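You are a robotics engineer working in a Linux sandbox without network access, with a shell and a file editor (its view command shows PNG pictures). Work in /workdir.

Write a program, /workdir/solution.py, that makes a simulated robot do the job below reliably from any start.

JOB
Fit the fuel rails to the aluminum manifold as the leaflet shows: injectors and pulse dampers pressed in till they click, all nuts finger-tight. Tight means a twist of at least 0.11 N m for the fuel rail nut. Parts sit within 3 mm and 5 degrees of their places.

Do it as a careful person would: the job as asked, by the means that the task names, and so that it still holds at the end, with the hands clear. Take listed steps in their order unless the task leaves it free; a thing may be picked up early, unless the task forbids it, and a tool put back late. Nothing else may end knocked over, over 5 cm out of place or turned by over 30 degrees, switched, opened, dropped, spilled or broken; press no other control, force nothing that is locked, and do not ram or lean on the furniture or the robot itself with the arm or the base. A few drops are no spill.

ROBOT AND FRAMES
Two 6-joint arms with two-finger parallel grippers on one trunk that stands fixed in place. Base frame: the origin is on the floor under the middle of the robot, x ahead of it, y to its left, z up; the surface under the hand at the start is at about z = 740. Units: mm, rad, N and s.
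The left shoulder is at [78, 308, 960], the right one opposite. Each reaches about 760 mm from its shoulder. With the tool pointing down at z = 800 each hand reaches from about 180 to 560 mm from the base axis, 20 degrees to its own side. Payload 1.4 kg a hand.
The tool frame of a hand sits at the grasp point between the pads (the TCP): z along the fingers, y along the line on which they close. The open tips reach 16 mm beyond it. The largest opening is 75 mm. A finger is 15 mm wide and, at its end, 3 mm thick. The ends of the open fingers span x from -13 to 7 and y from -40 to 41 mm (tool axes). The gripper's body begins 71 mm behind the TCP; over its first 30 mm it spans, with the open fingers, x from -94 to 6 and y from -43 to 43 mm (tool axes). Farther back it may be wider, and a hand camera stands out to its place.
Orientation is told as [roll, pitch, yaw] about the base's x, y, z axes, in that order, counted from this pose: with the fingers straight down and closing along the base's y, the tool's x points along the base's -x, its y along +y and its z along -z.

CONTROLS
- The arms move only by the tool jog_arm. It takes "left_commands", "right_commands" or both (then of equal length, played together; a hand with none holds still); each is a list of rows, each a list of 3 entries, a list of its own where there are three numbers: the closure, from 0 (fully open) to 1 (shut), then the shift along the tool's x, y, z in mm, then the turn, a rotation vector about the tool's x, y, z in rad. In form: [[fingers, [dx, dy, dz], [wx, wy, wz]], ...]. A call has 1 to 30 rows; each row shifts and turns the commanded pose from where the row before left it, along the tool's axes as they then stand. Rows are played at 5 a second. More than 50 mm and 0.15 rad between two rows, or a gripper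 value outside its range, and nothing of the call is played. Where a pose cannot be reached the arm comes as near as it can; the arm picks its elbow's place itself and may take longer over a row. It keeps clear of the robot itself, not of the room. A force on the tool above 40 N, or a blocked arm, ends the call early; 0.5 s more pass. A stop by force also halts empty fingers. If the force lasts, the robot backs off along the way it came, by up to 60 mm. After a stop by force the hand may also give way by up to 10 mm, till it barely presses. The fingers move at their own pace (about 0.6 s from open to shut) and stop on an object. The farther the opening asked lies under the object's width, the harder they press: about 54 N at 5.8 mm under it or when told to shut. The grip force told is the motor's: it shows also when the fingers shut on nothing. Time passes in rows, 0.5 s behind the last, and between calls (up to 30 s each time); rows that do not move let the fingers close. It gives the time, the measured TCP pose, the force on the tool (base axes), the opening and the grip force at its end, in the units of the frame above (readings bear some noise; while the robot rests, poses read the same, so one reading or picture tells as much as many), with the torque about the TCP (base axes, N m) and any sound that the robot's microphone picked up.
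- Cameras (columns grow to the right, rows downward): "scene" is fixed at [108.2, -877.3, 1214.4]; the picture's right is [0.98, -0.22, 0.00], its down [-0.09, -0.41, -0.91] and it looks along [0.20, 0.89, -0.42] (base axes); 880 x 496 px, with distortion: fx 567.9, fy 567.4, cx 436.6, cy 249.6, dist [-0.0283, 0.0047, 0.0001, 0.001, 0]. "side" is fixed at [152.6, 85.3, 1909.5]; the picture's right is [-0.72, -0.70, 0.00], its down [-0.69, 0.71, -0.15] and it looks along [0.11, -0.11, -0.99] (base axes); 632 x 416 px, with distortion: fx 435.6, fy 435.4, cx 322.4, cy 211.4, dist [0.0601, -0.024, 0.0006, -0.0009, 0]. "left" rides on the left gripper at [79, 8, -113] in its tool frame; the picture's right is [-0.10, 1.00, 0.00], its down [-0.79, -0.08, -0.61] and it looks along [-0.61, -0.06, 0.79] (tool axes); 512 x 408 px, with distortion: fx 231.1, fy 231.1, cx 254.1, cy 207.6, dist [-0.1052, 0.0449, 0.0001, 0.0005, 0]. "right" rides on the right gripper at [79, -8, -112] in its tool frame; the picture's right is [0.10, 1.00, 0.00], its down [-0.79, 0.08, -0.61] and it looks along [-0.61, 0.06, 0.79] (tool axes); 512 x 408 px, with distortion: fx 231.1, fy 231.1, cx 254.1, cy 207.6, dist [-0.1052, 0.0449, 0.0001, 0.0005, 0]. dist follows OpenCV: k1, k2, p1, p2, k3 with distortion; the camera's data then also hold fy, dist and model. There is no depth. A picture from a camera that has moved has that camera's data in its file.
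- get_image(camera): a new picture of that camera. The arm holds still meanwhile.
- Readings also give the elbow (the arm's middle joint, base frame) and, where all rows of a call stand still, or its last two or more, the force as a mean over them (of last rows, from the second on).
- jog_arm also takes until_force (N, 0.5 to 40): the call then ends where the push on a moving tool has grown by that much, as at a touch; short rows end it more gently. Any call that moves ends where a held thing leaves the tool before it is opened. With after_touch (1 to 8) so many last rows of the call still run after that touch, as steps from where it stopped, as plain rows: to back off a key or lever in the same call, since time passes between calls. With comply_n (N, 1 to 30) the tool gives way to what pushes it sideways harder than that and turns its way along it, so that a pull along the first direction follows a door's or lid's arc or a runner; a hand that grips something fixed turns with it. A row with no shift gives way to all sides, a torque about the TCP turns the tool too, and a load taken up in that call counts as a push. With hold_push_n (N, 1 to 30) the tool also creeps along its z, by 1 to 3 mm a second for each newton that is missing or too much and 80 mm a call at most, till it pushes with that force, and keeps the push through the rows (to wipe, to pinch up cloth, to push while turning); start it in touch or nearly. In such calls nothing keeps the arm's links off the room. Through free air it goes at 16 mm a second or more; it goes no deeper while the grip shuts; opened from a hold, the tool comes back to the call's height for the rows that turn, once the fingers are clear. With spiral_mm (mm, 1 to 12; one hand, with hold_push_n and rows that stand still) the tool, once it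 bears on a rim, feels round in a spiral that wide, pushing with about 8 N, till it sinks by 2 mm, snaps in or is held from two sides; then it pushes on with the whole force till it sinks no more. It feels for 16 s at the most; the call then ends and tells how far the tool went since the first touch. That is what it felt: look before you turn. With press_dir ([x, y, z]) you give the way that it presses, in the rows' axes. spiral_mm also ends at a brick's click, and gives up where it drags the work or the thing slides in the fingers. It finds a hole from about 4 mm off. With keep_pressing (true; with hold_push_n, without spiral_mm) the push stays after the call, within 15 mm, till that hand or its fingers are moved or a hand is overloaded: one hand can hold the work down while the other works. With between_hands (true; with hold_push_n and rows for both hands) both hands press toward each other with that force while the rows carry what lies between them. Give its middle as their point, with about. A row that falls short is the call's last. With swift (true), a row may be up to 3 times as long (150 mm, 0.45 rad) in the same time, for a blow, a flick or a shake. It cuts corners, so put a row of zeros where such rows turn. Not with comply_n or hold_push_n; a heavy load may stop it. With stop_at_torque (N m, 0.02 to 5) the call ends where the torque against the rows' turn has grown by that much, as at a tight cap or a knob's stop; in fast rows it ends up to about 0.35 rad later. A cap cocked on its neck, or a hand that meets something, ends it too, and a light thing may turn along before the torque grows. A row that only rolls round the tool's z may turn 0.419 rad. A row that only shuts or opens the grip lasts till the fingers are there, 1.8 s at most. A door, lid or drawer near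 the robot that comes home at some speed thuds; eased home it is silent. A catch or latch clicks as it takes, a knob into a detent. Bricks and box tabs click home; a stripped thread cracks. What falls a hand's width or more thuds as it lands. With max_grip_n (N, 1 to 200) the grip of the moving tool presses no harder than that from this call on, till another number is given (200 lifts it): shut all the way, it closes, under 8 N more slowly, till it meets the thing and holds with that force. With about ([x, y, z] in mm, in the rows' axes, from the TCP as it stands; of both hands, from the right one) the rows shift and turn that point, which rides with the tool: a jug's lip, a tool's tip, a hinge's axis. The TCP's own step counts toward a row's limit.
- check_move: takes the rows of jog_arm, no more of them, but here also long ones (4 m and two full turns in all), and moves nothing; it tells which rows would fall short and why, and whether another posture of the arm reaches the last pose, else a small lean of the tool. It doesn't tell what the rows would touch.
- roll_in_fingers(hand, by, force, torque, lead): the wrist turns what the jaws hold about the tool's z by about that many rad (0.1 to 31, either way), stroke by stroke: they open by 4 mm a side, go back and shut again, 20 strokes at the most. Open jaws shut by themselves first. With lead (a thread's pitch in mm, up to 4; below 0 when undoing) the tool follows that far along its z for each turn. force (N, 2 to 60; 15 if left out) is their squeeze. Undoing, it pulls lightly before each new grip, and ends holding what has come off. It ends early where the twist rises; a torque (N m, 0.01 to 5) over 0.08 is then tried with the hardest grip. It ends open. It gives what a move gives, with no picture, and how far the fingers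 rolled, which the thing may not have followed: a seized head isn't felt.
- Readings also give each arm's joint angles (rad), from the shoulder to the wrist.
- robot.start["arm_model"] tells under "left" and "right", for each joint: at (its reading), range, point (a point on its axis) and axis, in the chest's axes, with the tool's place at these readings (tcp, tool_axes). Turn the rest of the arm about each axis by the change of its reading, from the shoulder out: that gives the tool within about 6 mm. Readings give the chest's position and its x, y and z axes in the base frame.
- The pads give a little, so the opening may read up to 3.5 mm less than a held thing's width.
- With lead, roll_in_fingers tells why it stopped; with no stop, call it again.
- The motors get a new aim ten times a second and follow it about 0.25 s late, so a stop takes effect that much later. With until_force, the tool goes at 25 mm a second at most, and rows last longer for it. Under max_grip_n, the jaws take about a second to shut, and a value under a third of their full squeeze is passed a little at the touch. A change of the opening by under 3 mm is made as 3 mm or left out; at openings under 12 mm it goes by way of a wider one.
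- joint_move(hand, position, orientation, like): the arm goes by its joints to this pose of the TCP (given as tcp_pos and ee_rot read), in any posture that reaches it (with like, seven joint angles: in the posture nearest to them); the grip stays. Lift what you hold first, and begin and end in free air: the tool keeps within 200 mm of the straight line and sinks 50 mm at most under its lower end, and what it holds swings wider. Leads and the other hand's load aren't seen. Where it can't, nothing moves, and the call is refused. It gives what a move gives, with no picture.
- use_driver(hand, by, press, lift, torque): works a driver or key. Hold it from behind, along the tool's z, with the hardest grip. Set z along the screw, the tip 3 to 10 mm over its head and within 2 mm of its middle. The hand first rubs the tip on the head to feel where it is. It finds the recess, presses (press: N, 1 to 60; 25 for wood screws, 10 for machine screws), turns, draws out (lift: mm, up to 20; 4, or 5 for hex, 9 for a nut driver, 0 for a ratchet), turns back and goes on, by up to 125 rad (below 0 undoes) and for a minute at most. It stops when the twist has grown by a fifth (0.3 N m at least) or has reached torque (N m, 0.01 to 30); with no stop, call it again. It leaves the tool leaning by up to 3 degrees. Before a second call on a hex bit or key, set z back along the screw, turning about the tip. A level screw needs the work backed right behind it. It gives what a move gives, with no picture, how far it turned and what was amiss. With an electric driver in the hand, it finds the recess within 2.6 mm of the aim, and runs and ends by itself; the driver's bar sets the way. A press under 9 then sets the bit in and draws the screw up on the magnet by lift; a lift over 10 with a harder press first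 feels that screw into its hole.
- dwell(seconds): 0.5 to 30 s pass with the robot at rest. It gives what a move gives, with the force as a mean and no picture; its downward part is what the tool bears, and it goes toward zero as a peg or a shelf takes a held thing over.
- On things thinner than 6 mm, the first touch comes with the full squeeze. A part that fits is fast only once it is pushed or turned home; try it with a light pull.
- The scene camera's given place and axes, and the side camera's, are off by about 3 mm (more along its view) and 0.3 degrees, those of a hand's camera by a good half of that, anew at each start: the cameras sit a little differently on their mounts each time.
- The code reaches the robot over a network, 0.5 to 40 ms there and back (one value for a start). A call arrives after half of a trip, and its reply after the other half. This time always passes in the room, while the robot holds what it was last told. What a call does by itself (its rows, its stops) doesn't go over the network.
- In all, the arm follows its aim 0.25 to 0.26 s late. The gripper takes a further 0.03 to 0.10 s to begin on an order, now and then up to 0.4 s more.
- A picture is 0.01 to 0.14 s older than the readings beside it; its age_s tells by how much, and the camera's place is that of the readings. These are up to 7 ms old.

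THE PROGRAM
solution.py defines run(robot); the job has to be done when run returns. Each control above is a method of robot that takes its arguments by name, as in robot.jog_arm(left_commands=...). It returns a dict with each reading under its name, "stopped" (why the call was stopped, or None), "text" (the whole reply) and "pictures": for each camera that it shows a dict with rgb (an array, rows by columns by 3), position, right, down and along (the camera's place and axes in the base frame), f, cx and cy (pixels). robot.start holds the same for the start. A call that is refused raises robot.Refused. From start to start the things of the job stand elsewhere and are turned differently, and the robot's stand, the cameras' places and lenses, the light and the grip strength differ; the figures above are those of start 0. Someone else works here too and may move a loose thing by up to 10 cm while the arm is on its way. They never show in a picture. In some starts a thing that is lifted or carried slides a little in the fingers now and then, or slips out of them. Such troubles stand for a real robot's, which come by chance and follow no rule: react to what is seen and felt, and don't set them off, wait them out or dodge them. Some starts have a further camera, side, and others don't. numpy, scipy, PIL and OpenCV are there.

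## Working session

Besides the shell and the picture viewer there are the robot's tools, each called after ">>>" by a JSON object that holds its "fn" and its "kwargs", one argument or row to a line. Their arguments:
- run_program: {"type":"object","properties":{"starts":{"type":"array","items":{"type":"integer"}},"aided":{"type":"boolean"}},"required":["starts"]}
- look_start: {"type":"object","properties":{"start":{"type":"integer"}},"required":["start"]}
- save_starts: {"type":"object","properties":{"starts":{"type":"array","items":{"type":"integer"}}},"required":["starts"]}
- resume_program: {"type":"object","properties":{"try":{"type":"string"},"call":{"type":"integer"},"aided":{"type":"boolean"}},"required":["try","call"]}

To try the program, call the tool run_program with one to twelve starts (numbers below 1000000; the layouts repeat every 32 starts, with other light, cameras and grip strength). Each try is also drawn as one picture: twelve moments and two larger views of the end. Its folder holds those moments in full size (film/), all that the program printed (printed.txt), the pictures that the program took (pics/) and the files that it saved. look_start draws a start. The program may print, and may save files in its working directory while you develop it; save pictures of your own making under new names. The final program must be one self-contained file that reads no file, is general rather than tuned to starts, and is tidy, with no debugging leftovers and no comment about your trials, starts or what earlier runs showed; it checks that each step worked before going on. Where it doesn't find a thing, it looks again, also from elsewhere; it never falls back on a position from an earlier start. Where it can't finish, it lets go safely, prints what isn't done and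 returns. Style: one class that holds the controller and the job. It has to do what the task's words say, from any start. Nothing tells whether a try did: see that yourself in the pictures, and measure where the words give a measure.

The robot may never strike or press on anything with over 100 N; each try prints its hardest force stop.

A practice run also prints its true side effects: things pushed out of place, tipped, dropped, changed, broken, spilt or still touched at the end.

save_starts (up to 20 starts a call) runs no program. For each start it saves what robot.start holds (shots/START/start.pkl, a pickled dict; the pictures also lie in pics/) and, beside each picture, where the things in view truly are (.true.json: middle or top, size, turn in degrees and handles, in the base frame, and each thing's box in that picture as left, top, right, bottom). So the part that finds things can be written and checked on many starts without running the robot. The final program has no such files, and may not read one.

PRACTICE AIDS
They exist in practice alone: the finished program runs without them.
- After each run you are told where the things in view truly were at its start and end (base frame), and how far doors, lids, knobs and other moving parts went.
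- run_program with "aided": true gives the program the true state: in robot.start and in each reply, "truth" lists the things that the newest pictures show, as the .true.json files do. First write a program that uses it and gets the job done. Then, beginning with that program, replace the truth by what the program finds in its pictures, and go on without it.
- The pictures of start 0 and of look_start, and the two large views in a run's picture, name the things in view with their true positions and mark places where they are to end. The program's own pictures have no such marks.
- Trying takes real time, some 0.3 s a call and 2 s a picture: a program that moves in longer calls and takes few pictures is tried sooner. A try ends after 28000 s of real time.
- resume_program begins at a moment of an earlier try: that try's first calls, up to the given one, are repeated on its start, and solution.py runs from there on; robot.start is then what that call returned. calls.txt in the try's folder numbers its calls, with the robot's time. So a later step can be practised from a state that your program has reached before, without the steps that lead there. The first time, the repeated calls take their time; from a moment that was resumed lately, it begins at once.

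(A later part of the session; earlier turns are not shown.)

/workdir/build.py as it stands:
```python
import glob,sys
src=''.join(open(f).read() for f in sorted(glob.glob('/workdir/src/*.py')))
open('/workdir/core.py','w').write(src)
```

```bash
cd /workdir; cat src/a_geometry.py src/c_vision.py src/e_finder.py
```

```text
"""Fits the fuel rails to the manifold in the order of the leaflet."""
import itertools
from types import SimpleNamespace as Record

import cv2
import numpy as np
from scipy.spatial import ConvexHull
from scipy.spatial.transform import Rotation

# ---------------------------------------------------------------------------
# Rigid motions: poses are 4 x 4 matrices, in mm and rad
# ---------------------------------------------------------------------------

X, Y, Z = np.eye(3)


def unit(v):
    v = np.asarray(v, float)
    return v / np.maximum(np.linalg.norm(v, axis=-1, keepdims=True), 1e-12)


def pose(axes=np.eye(3), at=(0, 0, 0)):
    T = np.eye(4)
    T[:3, :3], T[:3, 3] = axes, at
    return T


def shift(*at):
    return pose(at=at if len(at) == 3 else at[0])


def turn(vector, about=(0, 0, 0)):
    """The rotation by a rotation vector about a point."""
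    R = cv2.Rodrigues(np.asarray(vector, float))[0]
    return pose(R, about - R @ about)


def turn_of(T):
    return Rotation.from_matrix(T[:3, :3]).as_rotvec()


def inverse(T):
    return pose(T[:3, :3].T, -T[:3, :3].T @ T[:3, 3])


def apply(T, points):
    return np.asarray(points, float) @ T[:3, :3].T + T[:3, 3]


def nudged(T, step):
    """T shifted by step[:3] and turned about its origin by step[3:], in outer axes."""
    return shift(step[:3]) @ turn(step[3:], T[:3, 3]) @ T


def difference(A, B):
    """The step that nudges B onto A."""
    return np.r_[A[:3, 3] - B[:3, 3], turn_of(A @ inverse(B))]


def angle_between(a, b):
    return np.arccos(np.clip(unit(a) @ unit(b), -1, 1))


def swing(a, b, about=(0, 0, 0)):
    """The shortest rotation that takes direction a to direction b."""
    axis = np.cross(a, b)
    if np.linalg.norm(axis) < 1e-9:
        axis = np.cross(a, X if abs(unit(a)[0]) < 0.9 else Y)
    return turn(unit(axis) * angle_between(a, b), about)


def wrap(angle):
    return (angle + np.pi) % (2 * np.pi) - np.pi


def heading(v):
    return np.arctan2(v[1], v[0])


# ---------------------------------------------------------------------------
# Bodies: unions of painted convex solids, used for seeing and for keeping clear
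# ---------------------------------------------------------------------------

PAINTS = {
    "wood": (160, 122, 82), "alloy": (120, 120, 124), "hole": (28, 26, 26),
    "black": (42, 40, 42), "teal": (35, 125, 125), "steel": (160, 152, 150),
    "red": (150, 30, 30), "brass": (150, 110, 28), "seal": (110, 45, 30),
    "robot": (48, 46, 46), "paper": (190, 180, 175),
}
PAINT = {name: index for index, name in enumerate(PAINTS)}


def solid(paint, points):
    """The convex hull of points, with its planes and the edges between them."""
    hull = ConvexHull(np.asarray(points, float))
    _, first, face = np.unique(hull.equations.round(4) + 0.0, axis=0, return_index=True, return_inverse=True)
    edges = {}
    for i, (corners, others) in enumerate(zip(hull.simplices, hull.neighbors)):
        for k, j in enumerate(others):
            if i < j and face[i] != face[j]:
                edges[tuple(np.delete(corners, k))] = hull.equations[[i, j], :3]
    corners = hull.points[hull.vertices]
    middle = (corners.min(0) + corners.max(0)) / 2
    return Record(paint=PAINT[paint], corners=corners, planes=hull.equations[first], middle=middle,
                  radius=np.linalg.norm(corners - middle, axis=1).max(),
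                  edges=hull.points[list(edges)], normals=np.array(list(edges.values())))


def lathe(paint, profile, place=np.eye(4), sides=24):
    """A round solid from a convex profile of (height, radius) pairs."""
    a = 2 * np.pi * np.arange(sides) / sides
    return solid(paint, apply(place, np.vstack([np.c_[r * np.cos(a), r * np.sin(a), np.full(sides, z)]
                                                for z, r in profile])))


def rod(paint, radius, low, high, place=np.eye(4), sides=24):
    return lathe(paint, [(low, radius), (high, radius)], place, sides)


def slab(paint, half_x, half_y, low, high, corner=0.0, place=np.eye(4)):
    """A box whose upright edges are rounded."""
    arc = [(np.cos(a), np.sin(a)) for a in np.linspace(0, np.pi / 2, 5 if corner else 1)]
    return solid(paint, apply(place, [(sx * (half_x - corner + corner * c), sy * (half_y - corner + corner * s), z)
                                      for sx in (-1, 1) for sy in (-1, 1) for c, s in arc for z in (low, high)]))


def body(solids, spacing=2.0):
    """Solids joined, with points spread along their edges."""
    points, tangents, normals, owners, lengths = [], [], [], [], []
    for index, s in enumerate(solids):
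        for (a, b), pair in zip(s.edges, s.normals):
            length = np.linalg.norm(b - a)
            count = max(int(length / spacing + 0.7), int(length > 0.6))
            for k in range(count):
                points.append(a + (b - a) * (k + 0.5) / count)
                tangents.append((b - a) / length)
                normals.append(pair)
                owners.append(index)
                lengths.append(length / count)
    corners = np.vstack([s.corners for s in solids])
    middle = (corners.min(0) + corners.max(0)) / 2
    return Record(solids=solids, points=np.array(points), tangents=np.array(tangents), normals=np.array(normals),
                  owners=np.array(owners), paints=np.array([solids[i].paint for i in owners]), lengths=np.array(lengths),
                  middles=np.array([s.middle for s in solids]), radii=np.array([s.radius for s in solids]),
                  corners=corners, middle=middle, radius=np.linalg.norm(corners - middle, axis=1).max())


def cast(origin, directions, scene):
    """Distance, paint and scene index of what each ray meets first; the bare bench is index -1."""
    depth = np.full(len(directions), np.inf)
    paint = np.full(len(directions), PAINT["wood"])
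    owner = np.full(len(directions), -1)
    for index, (shape, T) in enumerate(scene):
        eye = apply(inverse(T), origin)
        rays = directions @ T[:3, :3]
        to_body = shape.middle - eye
        near = np.flatnonzero(to_body @ to_body - np.maximum(rays @ to_body, 0) ** 2 < shape.radius ** 2)
        if not len(near):
            continue
        to_solids = shape.middles - eye
        crossing = (to_solids ** 2).sum(1) - np.maximum(rays[near] @ to_solids.T, 0) ** 2 < shape.radii ** 2
        for k in np.flatnonzero(crossing.any(0)):
            s, rows = shape.solids[k], near[crossing[:, k]]
            slope = rays[rows] @ s.planes[:, :3].T + 1e-12
            reach = -(s.planes[:, :3] @ eye + s.planes[:, 3]) / slope
            enter = np.where(slope < 0, reach, -np.inf).max(1)
            leave = np.where(slope > 0, reach, np.inf).min(1)
            hit = (enter < leave) & (enter > 0) & (enter < depth[rows])
            depth[rows[hit]], paint[rows[hit]], owner[rows[hit]] = enter[hit], s.paint, index
    return depth, paint, owner


def clearance(points, scene, horizon=40.0):
    """A lower bound of each point's distance from the scene, capped at the horizon."""
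    gap = np.full(len(points), horizon)
    for shape, T in scene:
        near = np.flatnonzero(((points - apply(T, shape.middle)) ** 2).sum(1) < (shape.radius + horizon) ** 2)
        if not len(near):
            continue
        local = apply(inverse(T), points[near])
        apart = (local ** 2).sum(1)[:, None] - 2 * local @ shape.middles.T + (shape.middles ** 2).sum(1)
        close = apart < (shape.radii + horizon) ** 2
        for k in np.flatnonzero(close.any(0)):
            planes, rows = shape.solids[k].planes, close[:, k]
            distance = (local[rows] @ planes[:, :3].T + planes[:, 3]).max(1)
            gap[near[rows]] = np.minimum(gap[near[rows]], distance)
    return gap


# ---------------------------------------------------------------------------
# Seeing: bodies are fitted to pictures by their painted outlines
# ---------------------------------------------------------------------------

TINTS = np.log(np.array(list(PAINTS.values())) + 10.0)
GREY = np.full((3, 3), 1 / 3)
TINT_METRIC = GREY / 0.55 ** 2 + (np.eye(3) - GREY) / 0.13 ** 2


def view_of(picture):
    """A picture with its camera; the pose's axes are right, down and along."""
    u, _, v = np.linalg.svd(np.array([picture["right"], picture["down"], picture["along"]], float).T)
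    return Record(image=cv2.GaussianBlur(picture["rgb"].astype(np.float32), (0, 0), 0.6),
                  pose=pose(u @ v, picture["position"]), dist=np.array(picture.get("dist", np.zeros(5)), float),
                  focal=np.array([picture["f"], picture.get("fy", picture["f"])]),
                  centre=np.array([picture["cx"], picture["cy"]]), size=np.array(picture["rgb"].shape[1::-1]),
                  own=[], likeness={}, wood=TINTS[PAINT["wood"]])


def project(view, points):
    """Pixels of points; those behind or far beside the camera land far outside the picture."""
    local = apply(inverse(view.pose), points)
    x, y = np.moveaxis(local[..., :2] / np.maximum(local[..., 2:], 1e-3), -1, 0)
    r = np.minimum(x * x + y * y, 3.0)
    k1, k2, p1, p2, k3 = view.dist
    gain = 1 + r * (k1 + r * (k2 + r * k3))
    xy = np.where(r < 3.0, x * y, 0)
    warped = np.stack([x * gain + 2 * p1 * xy + p2 * (r + 2 * np.minimum(x * x, 3)),
                       y * gain + 2 * p2 * xy + p1 * (r + 2 * np.minimum(y * y, 3))], -1)
    return np.clip(warped * view.focal + view.centre, -2e4, 2e4)


def rays_of(view, pixels):
    K = np.array([[view.focal[0], 0, view.centre[0]], [0, view.focal[1], view.centre[1]], [0, 0, 1]])
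    flat = cv2.undistortPointsIter(np.asarray(pixels, float).reshape(-1, 1, 2), K, view.dist, None, None,
                                   (cv2.TERM_CRITERIA_COUNT, 12, 0)).reshape(-1, 2)
    return unit(np.c_[flat, np.ones(len(flat))] @ view.pose[:3, :3].T)


def on_level(view, pixels, height):
    """Where the pixels' rays cross a level plane."""
    rays = rays_of(view, pixels)
    return view.pose[:3, 3] + rays * (height - view.pose[2, 3]) / np.minimum(rays[:, 2:], -1e-3)


def inside(view, pixels, border=2.0):
    return ((pixels > border) & (pixels < view.size - 1 - border)).all(-1)


def sample(image, pixels):
    pixels = pixels.astype(np.float32)
    return cv2.remap(image, pixels[..., 0], pixels[..., 1], cv2.INTER_LINEAR, borderMode=cv2.BORDER_REPLICATE)


def in_sight(view):
    """What rides with the camera, as part of a scene."""
    return [(shape, view.pose @ T) for shape, T in view.own]


def outline(view, shape, T, scene=(), most=700):
    """The visible points of a body where its paint meets another, with the colour step expected there."""
    eye = view.pose[:3, 3]
    facing = np.einsum("nkj,nj->nk", shape.normals, apply(inverse(T), eye) - shape.points) > 0
    rows = np.flatnonzero(facing[:, 0] != facing[:, 1])
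    rows = rows[inside(view, project(view, apply(T, shape.points[rows])))]
    rows = rows[np.linspace(0, len(rows) - 1, min(len(rows), 3 * most)).astype(int)]
    points = apply(T, shape.points[rows])
    distance = np.linalg.norm(points - eye, axis=1)
    outward = unit(np.cross(shape.tangents[rows] @ T[:3, :3].T, points - eye))
    outward *= np.sign((outward * (shape.normals[rows].sum(1) @ T[:3, :3].T)).sum(1))[:, None]
    step = outward * (0.9 * distance / view.focal[0])[:, None]
    depth, paint, owner = cast(eye, unit(np.vstack([points - step, points + step]) - eye),
                               [(shape, T), *scene, *in_sight(view)])
    n = len(rows)
    pixels = project(view, points)
    span = np.linalg.norm(project(view, points + 0.1 * shape.tangents[rows] @ T[:3, :3].T) - pixels, axis=1) * 10
    keep = ((owner[:n] == 0) & (paint[:n] == shape.paints[rows]) & (depth[:n] > distance - 7)
            & (depth[n:] > distance - 7) & (np.abs(TINTS[paint[n:]] - TINTS[paint[:n]]).max(1) > 0.25))
    keep = np.flatnonzero(keep)
    keep = keep[np.linspace(0, len(keep) - 1, min(len(keep), most)).astype(int)]
    expected = TINTS[paint[n:][keep]] - TINTS[paint[:n][keep]]
    filters = expected @ TINT_METRIC
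    filters /= (filters * expected).sum(1, keepdims=True)
    return Record(rows=rows[keep], points=shape.points[rows[keep]], outward=outward[keep] @ T[:3, :3],
                  filters=filters, weights=np.minimum(shape.lengths[rows] * span / 2.5, 1.0)[keep])


def find_edges(view, edge, T, reach):
    """For each outline point the nearest strong colour step across it: its offset in pixels and its strength."""
    points = apply(T, edge.points)
    pixels = project(view, points)
    normal = unit(project(view, points + 0.1 * edge.outward @ T[:3, :3].T) - pixels)
    pitch = 0.5 if reach <= 6 else 1.0
    along = np.arange(-reach - 1.5, reach + 1.51, pitch)
    profile = sample(view.image, pixels[:, None] + normal[:, None] * along[:, None]) + 10
    level = (profile / profile.mean(1, keepdims=True) * edge.filters[:, None]).sum(2)
    width = int(2 / pitch)
    rise = level[:, width:] - level[:, :-width]
    offsets = (along[width:] + along[:-width]) / 2
    left, mid, right = rise[:, :-2], rise[:, 1:-1], rise[:, 2:]
    merit = np.where((mid >= left) & (mid > right), np.minimum(mid, 0.7), 0)
    merit = merit * np.exp(-0.5 * (offsets[1:-1] / (0.75 * reach)) ** 2)
    rows, best = np.arange(len(merit)), merit.argmax(1)
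    a, b, c = left[rows, best], mid[rows, best], right[rows, best]
    offset = offsets[1:-1][best] + pitch * np.clip((c - a) / np.maximum(2 * (2 * b - a - c), 1e-6), -0.5, 0.5)
    strength = np.clip((b - 0.1) / 0.25, 0, 1) * (merit[rows, best] > 0)
    return Record(normal=normal, target=pixels + normal * offset[:, None], offset=offset, strength=strength)


def slopes(view, points, normal, centre):
    """How far the points move along their normals, in pixels, as the body is nudged about centre."""
    pixels = project(view, points)
    by_shift = np.stack([((project(view, points + 0.05 * e) - pixels) * normal).sum(1) for e in (X, Y, Z)], 1) * 20
    return np.c_[by_shift, np.cross(points - centre, by_shift)]


def stiffness(sigma_shift, sigma_turn, axes=np.eye(3)):
    """The information matrix of a pose known to these spreads along and about the given axes."""
    A = np.kron(np.eye(2), axes)
    return A @ np.diag(1 / np.r_[np.ones(3) * sigma_shift, np.ones(3) * sigma_turn] ** 2) @ A.T


def fit(views, shape, T, prior, scene=(), reaches=(8, 5, 3, 2), mean=None, most=500):
    """Moves a body from T till its outline lies on the pictures' edges; prior ties it to mean.

    The score is the share of the visible outline that is found within about a pixel.
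    """
    mean = T if mean is None else mean
    seen = np.zeros((6, 6))
    for reach in reaches:
        edges = [(view, outline(view, shape, T, scene, most)) for view in views]
        edges = [(view, edge, find_edges(view, edge, T, reach)) for view, edge in edges if len(edge.points) > 3]
        if not edges:
            return Record(pose=T, score=0.0, count=0.0, seen=seen, scores=[])
        for scale in (reach / 2, reach / 3, reach / 4):
            seen, pull, shares = np.zeros((6, 6)), np.zeros(6), []
            for view, edge, found in edges:
                points = apply(T, edge.points)
                miss = ((found.target - project(view, points)) * found.normal).sum(1)
                J = slopes(view, points, found.normal, T[:3, 3])
                weight = edge.weights * found.strength / (1 + (miss / scale) ** 2) ** 2 / (2 * scale) ** 2
                seen += J.T @ (J * weight[:, None])
                pull += J.T @ (weight * miss)
                shares.append((edge.weights @ (found.strength * np.exp(-0.5 * (miss / 0.9) ** 2)), edge.weights.sum()))
            T = nudged(T, np.linalg.solve(seen + prior, pull - prior @ difference(T, mean)))
    matched, count = np.sum(shares, axis=0)
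    return Record(pose=T, score=matched / count, count=count, seen=seen, scores=[m / c for m, c in shares])


# ---------------------------------------------------------------------------
# Finding: patches of a part's colour give guesses, which the outline then tests
# ---------------------------------------------------------------------------

def wood_tint(view):
    """The log colour of the bench, the measure for all other colours of that camera."""
    tint = np.log(view.image[::3, ::3] + 10)
    red, yellow = tint[..., 0] - tint[..., 1], tint[..., 1] - tint[..., 2]
    wooden = (red > 0.05) & (red < 0.5) & (yellow > 0.2) & (yellow < 0.7) & (tint[..., 0] > 4.4)
    return np.median(tint[wooden], axis=0) if wooden.sum() > 50 else TINTS[PAINT["wood"]]


def likeness(view, paint):
    """For each pixel, from 0 to 1, how well it matches a paint."""
    if paint not in view.likeness:
        tint = np.log(view.image + 10) - view.wood.astype(np.float32)
        red, yellow, light = tint[..., 0] - tint[..., 1], tint[..., 1] - tint[..., 2], tint.mean(2)
        if paint == "black":
            around = cv2.morphologyEx(light, cv2.MORPH_CLOSE, np.ones((41, 41), np.uint8))
            margin = np.minimum.reduce([(-0.55 - light) / 0.3, (around - light - 0.3) / 0.2,
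                                        (-0.04 - red - yellow) / 0.1, (red + 0.45) / 0.1, (0.2 - red) / 0.1])
        else:
            margin = {"teal": (-0.45 - red) / 0.3, "red": (red - 0.42) / 0.25,
                      "brass": np.minimum((yellow - 0.24 + 0.1 * np.minimum(light + 0.5, 0)) / 0.2, (0.45 - red) / 0.1),
                      "paper": np.minimum((-0.25 - red - yellow) / 0.15, (light + 0.05) / 0.2)}[paint]
        view.likeness[paint] = np.clip(0.5 + margin, 0, 1).astype(np.float32)
    return view.likeness[paint]


def patches(view, kind):
    """The pixels in the middle of the patches that have a kind's colour and could be of its size."""
    count, labels, stats, middles = cv2.connectedComponentsWithStats((likeness(view, kind.paint) > 0.5).astype(np.uint8))
    if count < 2:
        return []
    spots = on_level(view, middles[1:], BENCH + 12)
    areas = stats[1:, cv2.CC_STAT_AREA] * ((spots - view.pose[:3, 3]) ** 2).sum(1) / view.focal[0] ** 2
    free = cast(view.pose[:3, 3], unit(spots - view.pose[:3, 3]), in_sight(view))[2] < 0
    fits = (areas > 0.2 * kind.area) & (areas < 9 * kind.area) & (stats[1:, cv2.CC_STAT_AREA] > 12)
    return list(middles[1:][fits & free & on_bench(spots)])


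def on_bench(points):
    return (points[..., 0] > 110) & (points[..., 0] < 900) & (np.abs(points[..., 1]) < 720)


def resting(kind, rest, level):
    """The pose of a part that rests at the origin, its coloured middle straight above it."""
    T = swing(rest, Z)
    middle = apply(T, kind.spots.mean(0))
    return shift(-middle[0], -middle[1], level - apply(T, kind.shape.corners)[:, 2].min()) @ T


def cover(view, kind, T, steps):
    """How well the part's colour is covered, for T turned about z by steps[:, 2] and shifted by steps[:, :2]."""
    spots = apply(T, kind.spots)
    c, s = np.cos(steps[:, 2:]), np.sin(steps[:, 2:])
    points = np.stack([c * spots[:, 0] - s * spots[:, 1] + steps[:, :1],
                       s * spots[:, 0] + c * spots[:, 1] + steps[:, 1:2], spots[:, 2] + 0 * c], -1)
    pixels = project(view, points)
    return np.where(inside(view, pixels), sample(likeness(view, kind.paint), pixels), 0.3).mean(1)


def guesses(view, kind, pixel, levels, most=3):
    """The resting poses that best cover the patch at a pixel."""
    found, random = [], np.random.default_rng(0)
    for rest, level in itertools.product(kind.rests, levels):
        T = resting(kind, rest, level)
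        spots = apply(T, kind.spots)
        middle = on_level(view, [pixel], spots[:, 2].mean())[0]
        spread = np.r_[0.5 * np.sqrt(spots[:, :2].var(0).sum()) * np.ones(2), 0.9]
        for yaw in (0, np.pi) if abs(rest[2]) < 0.9 or not kind.round else (0,):
            best = np.array([[middle[0], middle[1], yaw]])
            for scale in (1, 0.5, 0.25, 0.1):
                steps = np.vstack([best, best[random.integers(len(best), size=150)]
                                   + scale * spread * random.normal(size=(150, 3))])
                marks = cover(view, kind, T, steps)
                best = steps[np.argsort(-marks)[:6]]
            x, y, yaw = best[0]
            found.append((marks.max(), shift(x, y, 0) @ turn(yaw * Z) @ T))
    found.sort(key=lambda item: -item[0])
    return [T for mark, T in found[:most] if mark > max(0.5, found[0][0] - 0.15)]
```

```bash
cd /workdir; cat lib.py dev.py vw.py man0.py man2.py
```

```text
import numpy as np, pickle, time, os, sys, cv2
from scipy.spatial.transform import Rotation as Rot
np.set_printoptions(precision=2,suppress=True,linewidth=170)
R0=np.diag([-1.,1,-1])
def rx(a): c,s=np.cos(a),np.sin(a); return np.array([[1,0,0],[0,c,-s],[0,s,c]])
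def ry(a): c,s=np.cos(a),np.sin(a); return np.array([[c,0,s],[0,1,0],[-s,0,c]])
def rz(a): c,s=np.cos(a),np.sin(a); return np.array([[c,-s,0],[s,c,0],[0,0,1]])
def rv(v): return cv2.Rodrigues(np.asarray(v,float))[0]
def logr(R): return Rot.from_matrix(R).as_rotvec()
def unit(v): v=np.asarray(v,float); return v/np.linalg.norm(v)
def mk(R,p): T=np.eye(4);T[:3,:3]=R;T[:3,3]=p;return T
def inv(T): return mk(T[:3,:3].T,-T[:3,:3].T@T[:3,3])
def app(T,P): return np.asarray(P,float)@T[:3,:3].T+T[:3,3]
def tr(x,y,z): return mk(np.eye(3),[x,y,z])
SIDE={'left':1,'right':-1}
LIM={'left':np.array([[-3.019,2.583],[-1.536,2.059],[-1.536,1.483],[-3.107,-.035],[-1.536,1.536],[-2.059,2.059]]),
     'right':np.array([[-2.583,3.019],[-1.536,2.059],[-1.536,1.483],[-3.107,-.035],[-1.536,1.536],[-2.059,2.059]])}
def canon(h,q):
    s=SIDE[h];return np.array([-s*q[0],q[1],q[3]-np.pi/2,q[4]-np.pi/2,s*(q[5]-np.pi/2),s*q[6]])
def uncanon(h,a):
    s=SIDE[h];return [-s*a[0],a[1],0,a[2]+np.pi/2,a[3]+np.pi/2,s*a[4]+np.pi/2,s*a[5]]
def chain(h,a):
    R=rz(a[0]);p0=np.array([60.,300*SIDE[h],960]);p1=p0+R@[20,0,0];y=R[:,1]
    R=R@ry(a[1]);p2=p1+R@[0,0,264]
    R=R@ry(a[2]);p3=p2+R@[245,0,60]
    R=R@ry(a[3]);p4=p3+R@[0,0,-74];x=R[:,0]
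    R=R@rx(a[4]);z=R[:,2];R=R@rz(a[5])
    return mk(R@R0,p4+R@[-44,0,-166.3]),np.array([p0,p1,p2,p3,p4,p4]),np.array([[0,0,1],y,y,y,x,z])
def fk(h,a): return chain(h,a)[0]
def jac(h,a):
    T,P,A=chain(h,a);return np.vstack([np.cross(A,T[:3,3]-P).T,A.T])
L2=np.hypot(245,60);B2=np.arctan2(60,245)
def ik(h,T,margin=0.0):
    R=T[:3,:3]@R0;w=T[:3,3]-R@[-44,0,-166.3]-[60,300*SIDE[h],960]
    a1=np.arctan2(w[1],w[0]);M=rz(-a1)@R
    a5=-np.arcsin(np.clip(M[1,2],-1,1));ph=np.arctan2(M[0,2],M[2,2]);a6=np.arctan2(M[1,0],M[1,1])
    r=np.hypot(w[0],w[1])-20+74*np.sin(ph);z=w[2]+74*np.cos(ph)
    d=np.hypot(r,z);c=(264**2+d*d-L2*L2)/(2*264*d)
    if abs(c)>1: return None
    a2=np.arctan2(r,z)-np.arccos(c)
    a23=-np.arctan2(z-264*np.cos(a2),r-264*np.sin(a2))+B2
    a=np.array([a1,a2,a23-a2,ph-a23,a5,a6])
    if np.any(a<LIM[h][:,0]+margin) or np.any(a>LIM[h][:,1]-margin): return None
    return a
def pose(r,h): return mk(Rot.from_euler('xyz',r[h+'_ee_rot']).as_matrix()@R0,r[h+'_tcp_pos'])
def campose(p): return mk(np.array([p['right'],p['down'],p['along']]).T,p['position'])
def ortho(T):
    u,_,v=np.linalg.svd(T[:3,:3]);return mk(u@v,T[:3,3])
def Kof(p): return np.array([[p['f'],0,p['cx']],[0,p.get('fy',p['f']),p['cy']],[0,0,1.]])
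def tool(p,yaw=0,pitch=0,roll=0):
    "pitch>0: fingers lean forward"
    return mk(rz(yaw)@ry(-pitch)@rz(roll)@R0,p)
class Bot:
    def __init__(s,robot):
        s.robot=robot;s.r=robot.start
        s.cmd={h:pose(s.r,h) for h in SIDE};s.grip={h:0. for h in SIDE};s.log=[];s.truth=s.r.get('truth')
        s.mount={h:ortho(inv(pose(s.r,h))@campose(s.r['pictures'][h])) for h in SIDE if h in s.r.get('pictures',{})}
    def T(s,h): return pose(s.r,h)
    def q(s,h): return canon(h,s.r[h+'_joint angles'])
    def play(s,h,Ts,grip=None,**kw):
        if grip is not None: s.grip[h]=grip
        for i in range(0,len(Ts),30):
            rows=[];c=s.cmd[h]
            for T in Ts[i:i+30]:
                D=inv(c)@T;rows.append([s.grip[h],D[:3,3].tolist(),logr(D[:3,:3]).tolist()]);c=T
            s.r=s.robot.jog_arm(**{h+'_commands':rows},**kw);s.cmd[h]=c
            if s.r['stopped']:
                print('STOP',s.r['stopped']);s.cmd[h]=s.T(h);break
        return s.r
    def line(s,h,T,step=35,rot=0.12,grip=None,tail=0,**kw):
        A=s.cmd[h];d=T[:3,3]-A[:3,3];w=logr(A[:3,:3].T@T[:3,:3])
        n=int(max(np.linalg.norm(d)/step,np.linalg.norm(w)/rot))+1
        return s.play(h,[mk(A[:3,:3]@rv(w*k/n),A[:3,3]+d*k/n) for k in range(1,n+1)]+[T]*tail,grip,**kw)
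    def joints(s,h,T,grip=None,tail=0):
        a0=ik(h,s.cmd[h],-.05);a1=ik(h,T)
        if a1 is None: print('no ik',T[:3,3]);return None
        n=1
        while True:
            Ts=[fk(h,a0+(a1-a0)*k/n) for k in range(n+1)]
            if all(np.linalg.norm(A[:3,3]-B[:3,3])<42 and np.linalg.norm(logr(A[:3,:3].T@B[:3,:3]))<.135 for A,B in zip(Ts,Ts[1:])):break
            n+=1
        return s.play(h,Ts[1:]+[T]*tail,grip)
    def shot(s,cam,tag=''):
        r=s.robot.get_image(camera=cam);p=r['pictures'][cam]
        s.log.append(dict(cam=cam,tag=tag,pic={k:v for k,v in p.items()},r={k:v for k,v in s.r.items() if k not in('pictures','truth')},cmd={h:s.cmd[h].copy() for h in SIDE},truth=r.get('truth')))
        if r.get('truth'): s.truth=r['truth']
        return p
    def save(s,n='log.pkl'): pickle.dump(s.log,open(n,'wb'))
class Cam:
    def __init__(s,p,T=None):
        s.K=Kof(p);s.d=np.array(p['dist'],float);s.T=ortho(campose(p)) if T is None else T;s.rgb=p['rgb']
    def proj(s,P):
        X=app(inv(s.T),P);x=X[...,0]/X[...,2];y=X[...,1]/X[...,2];r=x*x+y*y;k1,k2,p1,p2,k3=s.d;g=1+r*(k1+r*(k2+r*k3))
        return np.stack([(x*g+2*p1*x*y+p2*(r+2*x*x))*s.K[0,0]+s.K[0,2],(y*g+p1*(r+2*y*y)+2*p2*x*y)*s.K[1,1]+s.K[1,2]],-1)
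    def ray(s,uv):
        uv=np.asarray(uv,float);n=cv2.undistortPointsIter(uv.reshape(-1,1,2),s.K,s.d,None,None,(3,30,1e-8)).reshape(-1,2)
        d=np.c_[n,np.ones(len(n))]@s.T[:3,:3].T;d/=np.linalg.norm(d,axis=1)[:,None];return d.reshape(uv.shape[:-1]+(3,))
    def atz(s,uv,z):
        d=s.ray(uv);return s.T[:3,3]+d*((z-s.T[2,3])/d[...,2:3])
def triang(cs,uvs):
    A=np.zeros((3,3));b=np.zeros(3)
    for c,u in zip(cs,uvs):
        d=c.ray(u);M=np.eye(3)-np.outer(d,d);A+=M;b+=M@c.T[:3,3]
    return np.linalg.solve(A,b)
import subprocess,pickle,sys,time
exec(open('/workdir/build.py').read())
from core import *
from vw import *
np.set_printoptions(precision=2,suppress=True,linewidth=170)
def draw(view,items,scene=(),f=2,box=None,col=(255,255,0),raw=None):
    x0,y0,x1,y1=box or (0,0,*view.size)
    im=zoom(np.clip(view.image if raw is None else raw,0,255).astype(np.uint8),x0,y0,x1,y1,f).copy()
    for k,(shape,T) in enumerate(items):
        e=outline(view,shape,T,[*scene,*[it for j,it in enumerate(items) if j!=k]],3000)
        for u in (project(view,apply(T,e.points))-[x0,y0]+.5)*f-.5:
            cv2.circle(im,(int(u[0]*16),int(u[1]*16)),8,col,-1,cv2.LINE_AA,4)
    return im
def around(view,P,r):
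    u=project(view,P);x=int(np.clip(u[0]-r,0,view.size[0]-2*r));y=int(np.clip(u[1]-r,0,view.size[1]-2*r));return (x,y,x+2*r,y+2*r)
def motions(B,alt):
    DP=np.zeros((len(alt),len(B.points),3))
    for i,s in enumerate(B.solids):
        m=np.flatnonzero(B.owners==i)
        if not len(m): continue
        a,b=s.edges[:,0],s.edges[:,1];t=np.clip(((B.points[m][:,None]-a)*(b-a)).sum(2)/((b-a)**2).sum(1),0,1)
        j=np.linalg.norm(a+t[...,None]*(b-a)-B.points[m][:,None],axis=2).argmin(1);t=t[np.arange(len(m)),j][:,None]
        for k,S in enumerate(alt):
            c=S[i].corners
            if c.shape==s.corners.shape and np.allclose(c,s.corners): continue
            d=lambda p:c[np.linalg.norm(p[:,None]-c,axis=2).argmin(1)]-p
            DP[k,m]=np.clip(((1-t)*d(a[j])+t*d(b[j]))/.05,-3,3)
    return DP
def calibrate(make,P,free,groups,iters=5,reaches=(4,3,2,2,2),sig=2.0,verbose=True):
    """groups: list of Record(views,pose,prior,scene); refines shape parameters and each group's pose."""
    P=dict(P);P00=dict(P)
    for g in groups: g.mean=getattr(g,'mean',g.pose)
    for it in range(iters):
        reach=reaches[min(it,len(reaches)-1)];B=make(P);alt=[make({**P,k:P[k]+.05}).solids for k in free];n=len(free)
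        DP=motions(B,alt)
        H=np.eye(n)/sig**2;b=-np.array([P[k]-P00[k] for k in free])/sig**2;sc=[]
        for g in groups:
            r=fit(g.views,B,g.pose,g.prior,getattr(g,'scene',()),reaches=(reach,reach),mean=g.mean,most=1200);g.pose=r.pose;g.score=r.score;sc.append(r.score)
            A=np.zeros((6+n,6+n));c=np.zeros(6+n);A[:6,:6]=g.prior;c[:6]=-g.prior@difference(g.pose,g.mean)
            for v in g.views:
                e=outline(v,B,g.pose,getattr(g,'scene',()),1200)
                if len(e.rows)<4: continue
                f=find_edges(v,e,g.pose,reach);J=slopes(v,apply(g.pose,e.points),f.normal,g.pose[:3,3]);own=B.owners[e.rows]
                Js=np.einsum('nj,knj->nk',J[:,:3]@g.pose[:3,:3],DP[:,e.rows])
                J=np.c_[J,Js];w=e.weights*f.strength/(1+(f.offset/(reach/3))**2)**2
                A+=J.T@(J*w[:,None]);c+=J.T@(w*f.offset)
            K=A[6:,:6]@np.linalg.inv(A[:6,:6]);H+=A[6:,6:]-K@A[:6,6:];b+=c[6:]-K@c[:6]
        d=np.linalg.solve(H,b)*1.3
        for k,x in zip(free,d): P[k]+=x
        if verbose: print('score',round(np.mean(sc),3),'step',round(np.abs(d).max(),2))
    sd=np.sqrt(np.diag(np.linalg.inv(H)))
    print(' '.join(f'{k}={P[k]:.2f}({s:.2f})' for k,s in zip(free,sd)))
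    return P
import pickle,cv2,numpy as np,sys
def load(run): return pickle.load(open(f'/workdir/runs/{run}/log.pkl','rb'))
def mont(ims,cols,name,labels=None):
    h=max(i.shape[0] for i in ims);w=max(i.shape[1] for i in ims)
    rows=(len(ims)+cols-1)//cols;M=np.zeros((rows*h,cols*w,3),np.uint8)
    for k,i in enumerate(ims):
        y,x=k//cols*h,k%cols*w
        M[y:y+i.shape[0],x:x+i.shape[1]]=i if i.ndim==3 else i[...,None]
        if labels is not None: cv2.putText(M,str(labels[k]),(x+4,y+16),0,.55,(255,255,0),2)
    cv2.imwrite(f'/workdir/v/{name}.png',M[...,::-1])
def zoom(im,x0,y0,x1,y1,f): return cv2.resize(im[y0:y1,x0:x1],None,fx=f,fy=f,interpolation=cv2.INTER_CUBIC)
def grid(im,f=2,x0=0,y0=0,x1=512,y1=260,step=20):
    z=zoom(im,x0,y0,x1,y1,f).copy()
    for x in range((x0+step-1)//step*step,x1,step):
        for y in range((y0+step-1)//step*step,y1,step):
            cv2.circle(z,(int((x-x0+.5)*f),int((y-y0+.5)*f)),1,(255,255,0),-1)
        if x%(2*step)==0: cv2.putText(z,str(x),(int((x-x0)*f)-10,10),0,.35,(255,255,0),1)
    for y in range((y0+step-1)//step*step,y1,step):
        if y%(2*step)==0: cv2.putText(z,str(y),(0,int((y-y0)*f)+4),0,.35,(255,255,0),1)
    return z
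from dev import *
import lib
P0=dict(px=81.5,py=142,pt=8,pr=12,hx=64,hy=127,hr=4.2,fx=41,fy=120.5,fz=54,fr=12,ox=19.5,oa=14.5,ob=27,orr=8,bx=64,bz=27,bh=6.5,sx=88,pz=56,pr2=8.5,sr=3.5,sz=104,tr=4,fo=14,tl=12,so=44,oo=88)
def man(p,sp=3):
    p=Record(**p);S=[slab('alloy',p.px,p.py,0,p.pt,p.pr),slab('alloy',p.fx,p.fy,p.fz-7,p.fz,p.fr)]
    for a in (-1,1):
        for k in (-1,0,1):
            at=shift(a*p.ox,k*p.oo,0);S+=[slab('alloy',18,31,p.pt,p.fz-7,10,at),slab('hole',p.oa,p.ob,p.fz-.1,p.fz+.05,p.orr,at)]
            at=shift(a*p.bx,k*88,0);S+=[rod('alloy',12.5,p.pt,p.bz,at),rod('hole',p.bh,p.bz-.1,p.bz+.05,at)]
        for k in (-1,1):
            at=shift(a*p.sx,k*p.so,0)
            S+=[rod('alloy',p.fo,0,p.pt,at),lathe('alloy',[(p.pt,12),(p.pt+12,p.pr2)],at),rod('alloy',p.pr2,p.pt,p.pz,at),rod('black',p.sr,p.pz,p.sz-p.tl,at),lathe('black',[(p.sz-p.tl,p.tr),(p.sz-1.5,p.tr),(p.sz,p.tr-1.5)],at),
                rod('hole',p.hr,p.pt-.1,p.pt+.05,shift(a*p.hx,k*p.hy,0))]
    return body(S,sp)
if __name__=='__main__':
    L=load('005_start0');M=man(P0);print(len(M.points))
    ims=[];out={}
    for i in range(21):
        v=view_of(L[i]['pic']);t=time.time();best=None
        for dz in (0,12):
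          for dx,dy in ((0,0),(10,0),(-10,0),(0,12),(0,-12)):
            T=shift(404+dx,38+dy,745+dz)@turn(Z*.05)
            r=fit([v],M,T,stiffness(15,.06),reaches=(20,14,10,8,5,3,2),most=400)
            if best is None or r.score>best.score: best=r
        r=best;print(i,round(r.score,2),round(r.count),r.pose[:3,3],np.degrees(turn_of(r.pose)),round(time.time()-t,2))
        out[i]=r;ims.append(draw(v,[(M,r.pose)],f=1.5,box=(0,0,450,290)))
    pickle.dump(out,open('man_poses.pkl','wb'))
    mont([ims[i] for i in (0,2,4,7,9,12,13,14,20)],3,'a')
from man0 import *
P=pickle.load(open('manP.pkl','rb'))
# plate 8 thick, scaled
def scaled(P,k,pt=8):
    Q={a:b*k for a,b in P.items()};dz=pt-Q['pt']
    for a in ('pt','fz','bz','pz','sz'): Q[a]+=dz
    return Q
import man0
def man_s(k):
    M=man({**P,**{a:P[a]+8-P['pt'] for a in ('pt','fz','bz','pz','sz')}})
    return body([solid(list(PAINTS)[s.paint],s.corners*k) for s in M.solids],3)
M=man_s(1.028)
def cands(view,zf=795):
    xs,ys=np.arange(150,850,4.),np.arange(-450,450,4.)
    g=np.stack([*np.meshgrid(xs,ys,indexing='ij'),np.full((len(xs),len(ys)),zf)],-1)
    im=np.log(sample(view.image,project(view,g))+10);lum=im.mean(2);warm=np.clip(im[...,0]-im[...,2],0,.4)
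    out=[]
    for yaw in np.radians(np.arange(-90,90,6)):
        u=np.arange(-34,35)*4.;q=np.stack(np.meshgrid(u,u,indexing='ij'),-1)@turn(Z*yaw)[:2,:2];a,b=np.abs(q[...,0]),np.abs(q[...,1])
        top=(a<41)&(b<128);port=(np.abs(a-20)<14)&((b<27)|(np.abs(b-90.5)<27))
        t=((top&~port)/(top&~port).sum()-port/port.sum()).astype(np.float32);w=(top/top.sum()).astype(np.float32)
        F=lambda im,k:cv2.filter2D(im,-1,k)
        sd=np.sqrt(np.maximum(F(lum*lum,w)-F(lum,w)**2,0)+.01)
        s=F(lum,t)/sd/2-1.5*F(warm,w);i,j=np.unravel_index(s.argmax(),s.shape);out.append((s[i,j],xs[i],ys[j],yaw))
    return sorted(out)[::-1]
if __name__=='__main__':
  res={}
  for i in range(32):
    s=pickle.load(open(f'shots/{i}/start.pkl','rb'));line=f'{i} '
    for c in ('scene','side'):
        v=view_of(s['pictures'][c]);sc,x,y,yaw=cands(v)[0]
        r=fit([v],M,shift(x,y,740)@turn(Z*yaw),stiffness([20,20,30],[.005,.005,.1]),reaches=(4,3,2,2))
        line+=f'| {c} {sc:.2f} {r.score:.2f} {r.pose[:3,3].round(1)} {np.degrees(turn_of(r.pose)[2]):.1f} ';res[i,c]=(r,v.pose[:3,3])
    print(line)
  pickle.dump(res,open('man32.pkl','wb'))
  k=[(r.pose[2,3]-740)/(e[2]-780) for r,e in res.values() if r.score>.55];print(np.median(k),np.std(k),len(k))
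```

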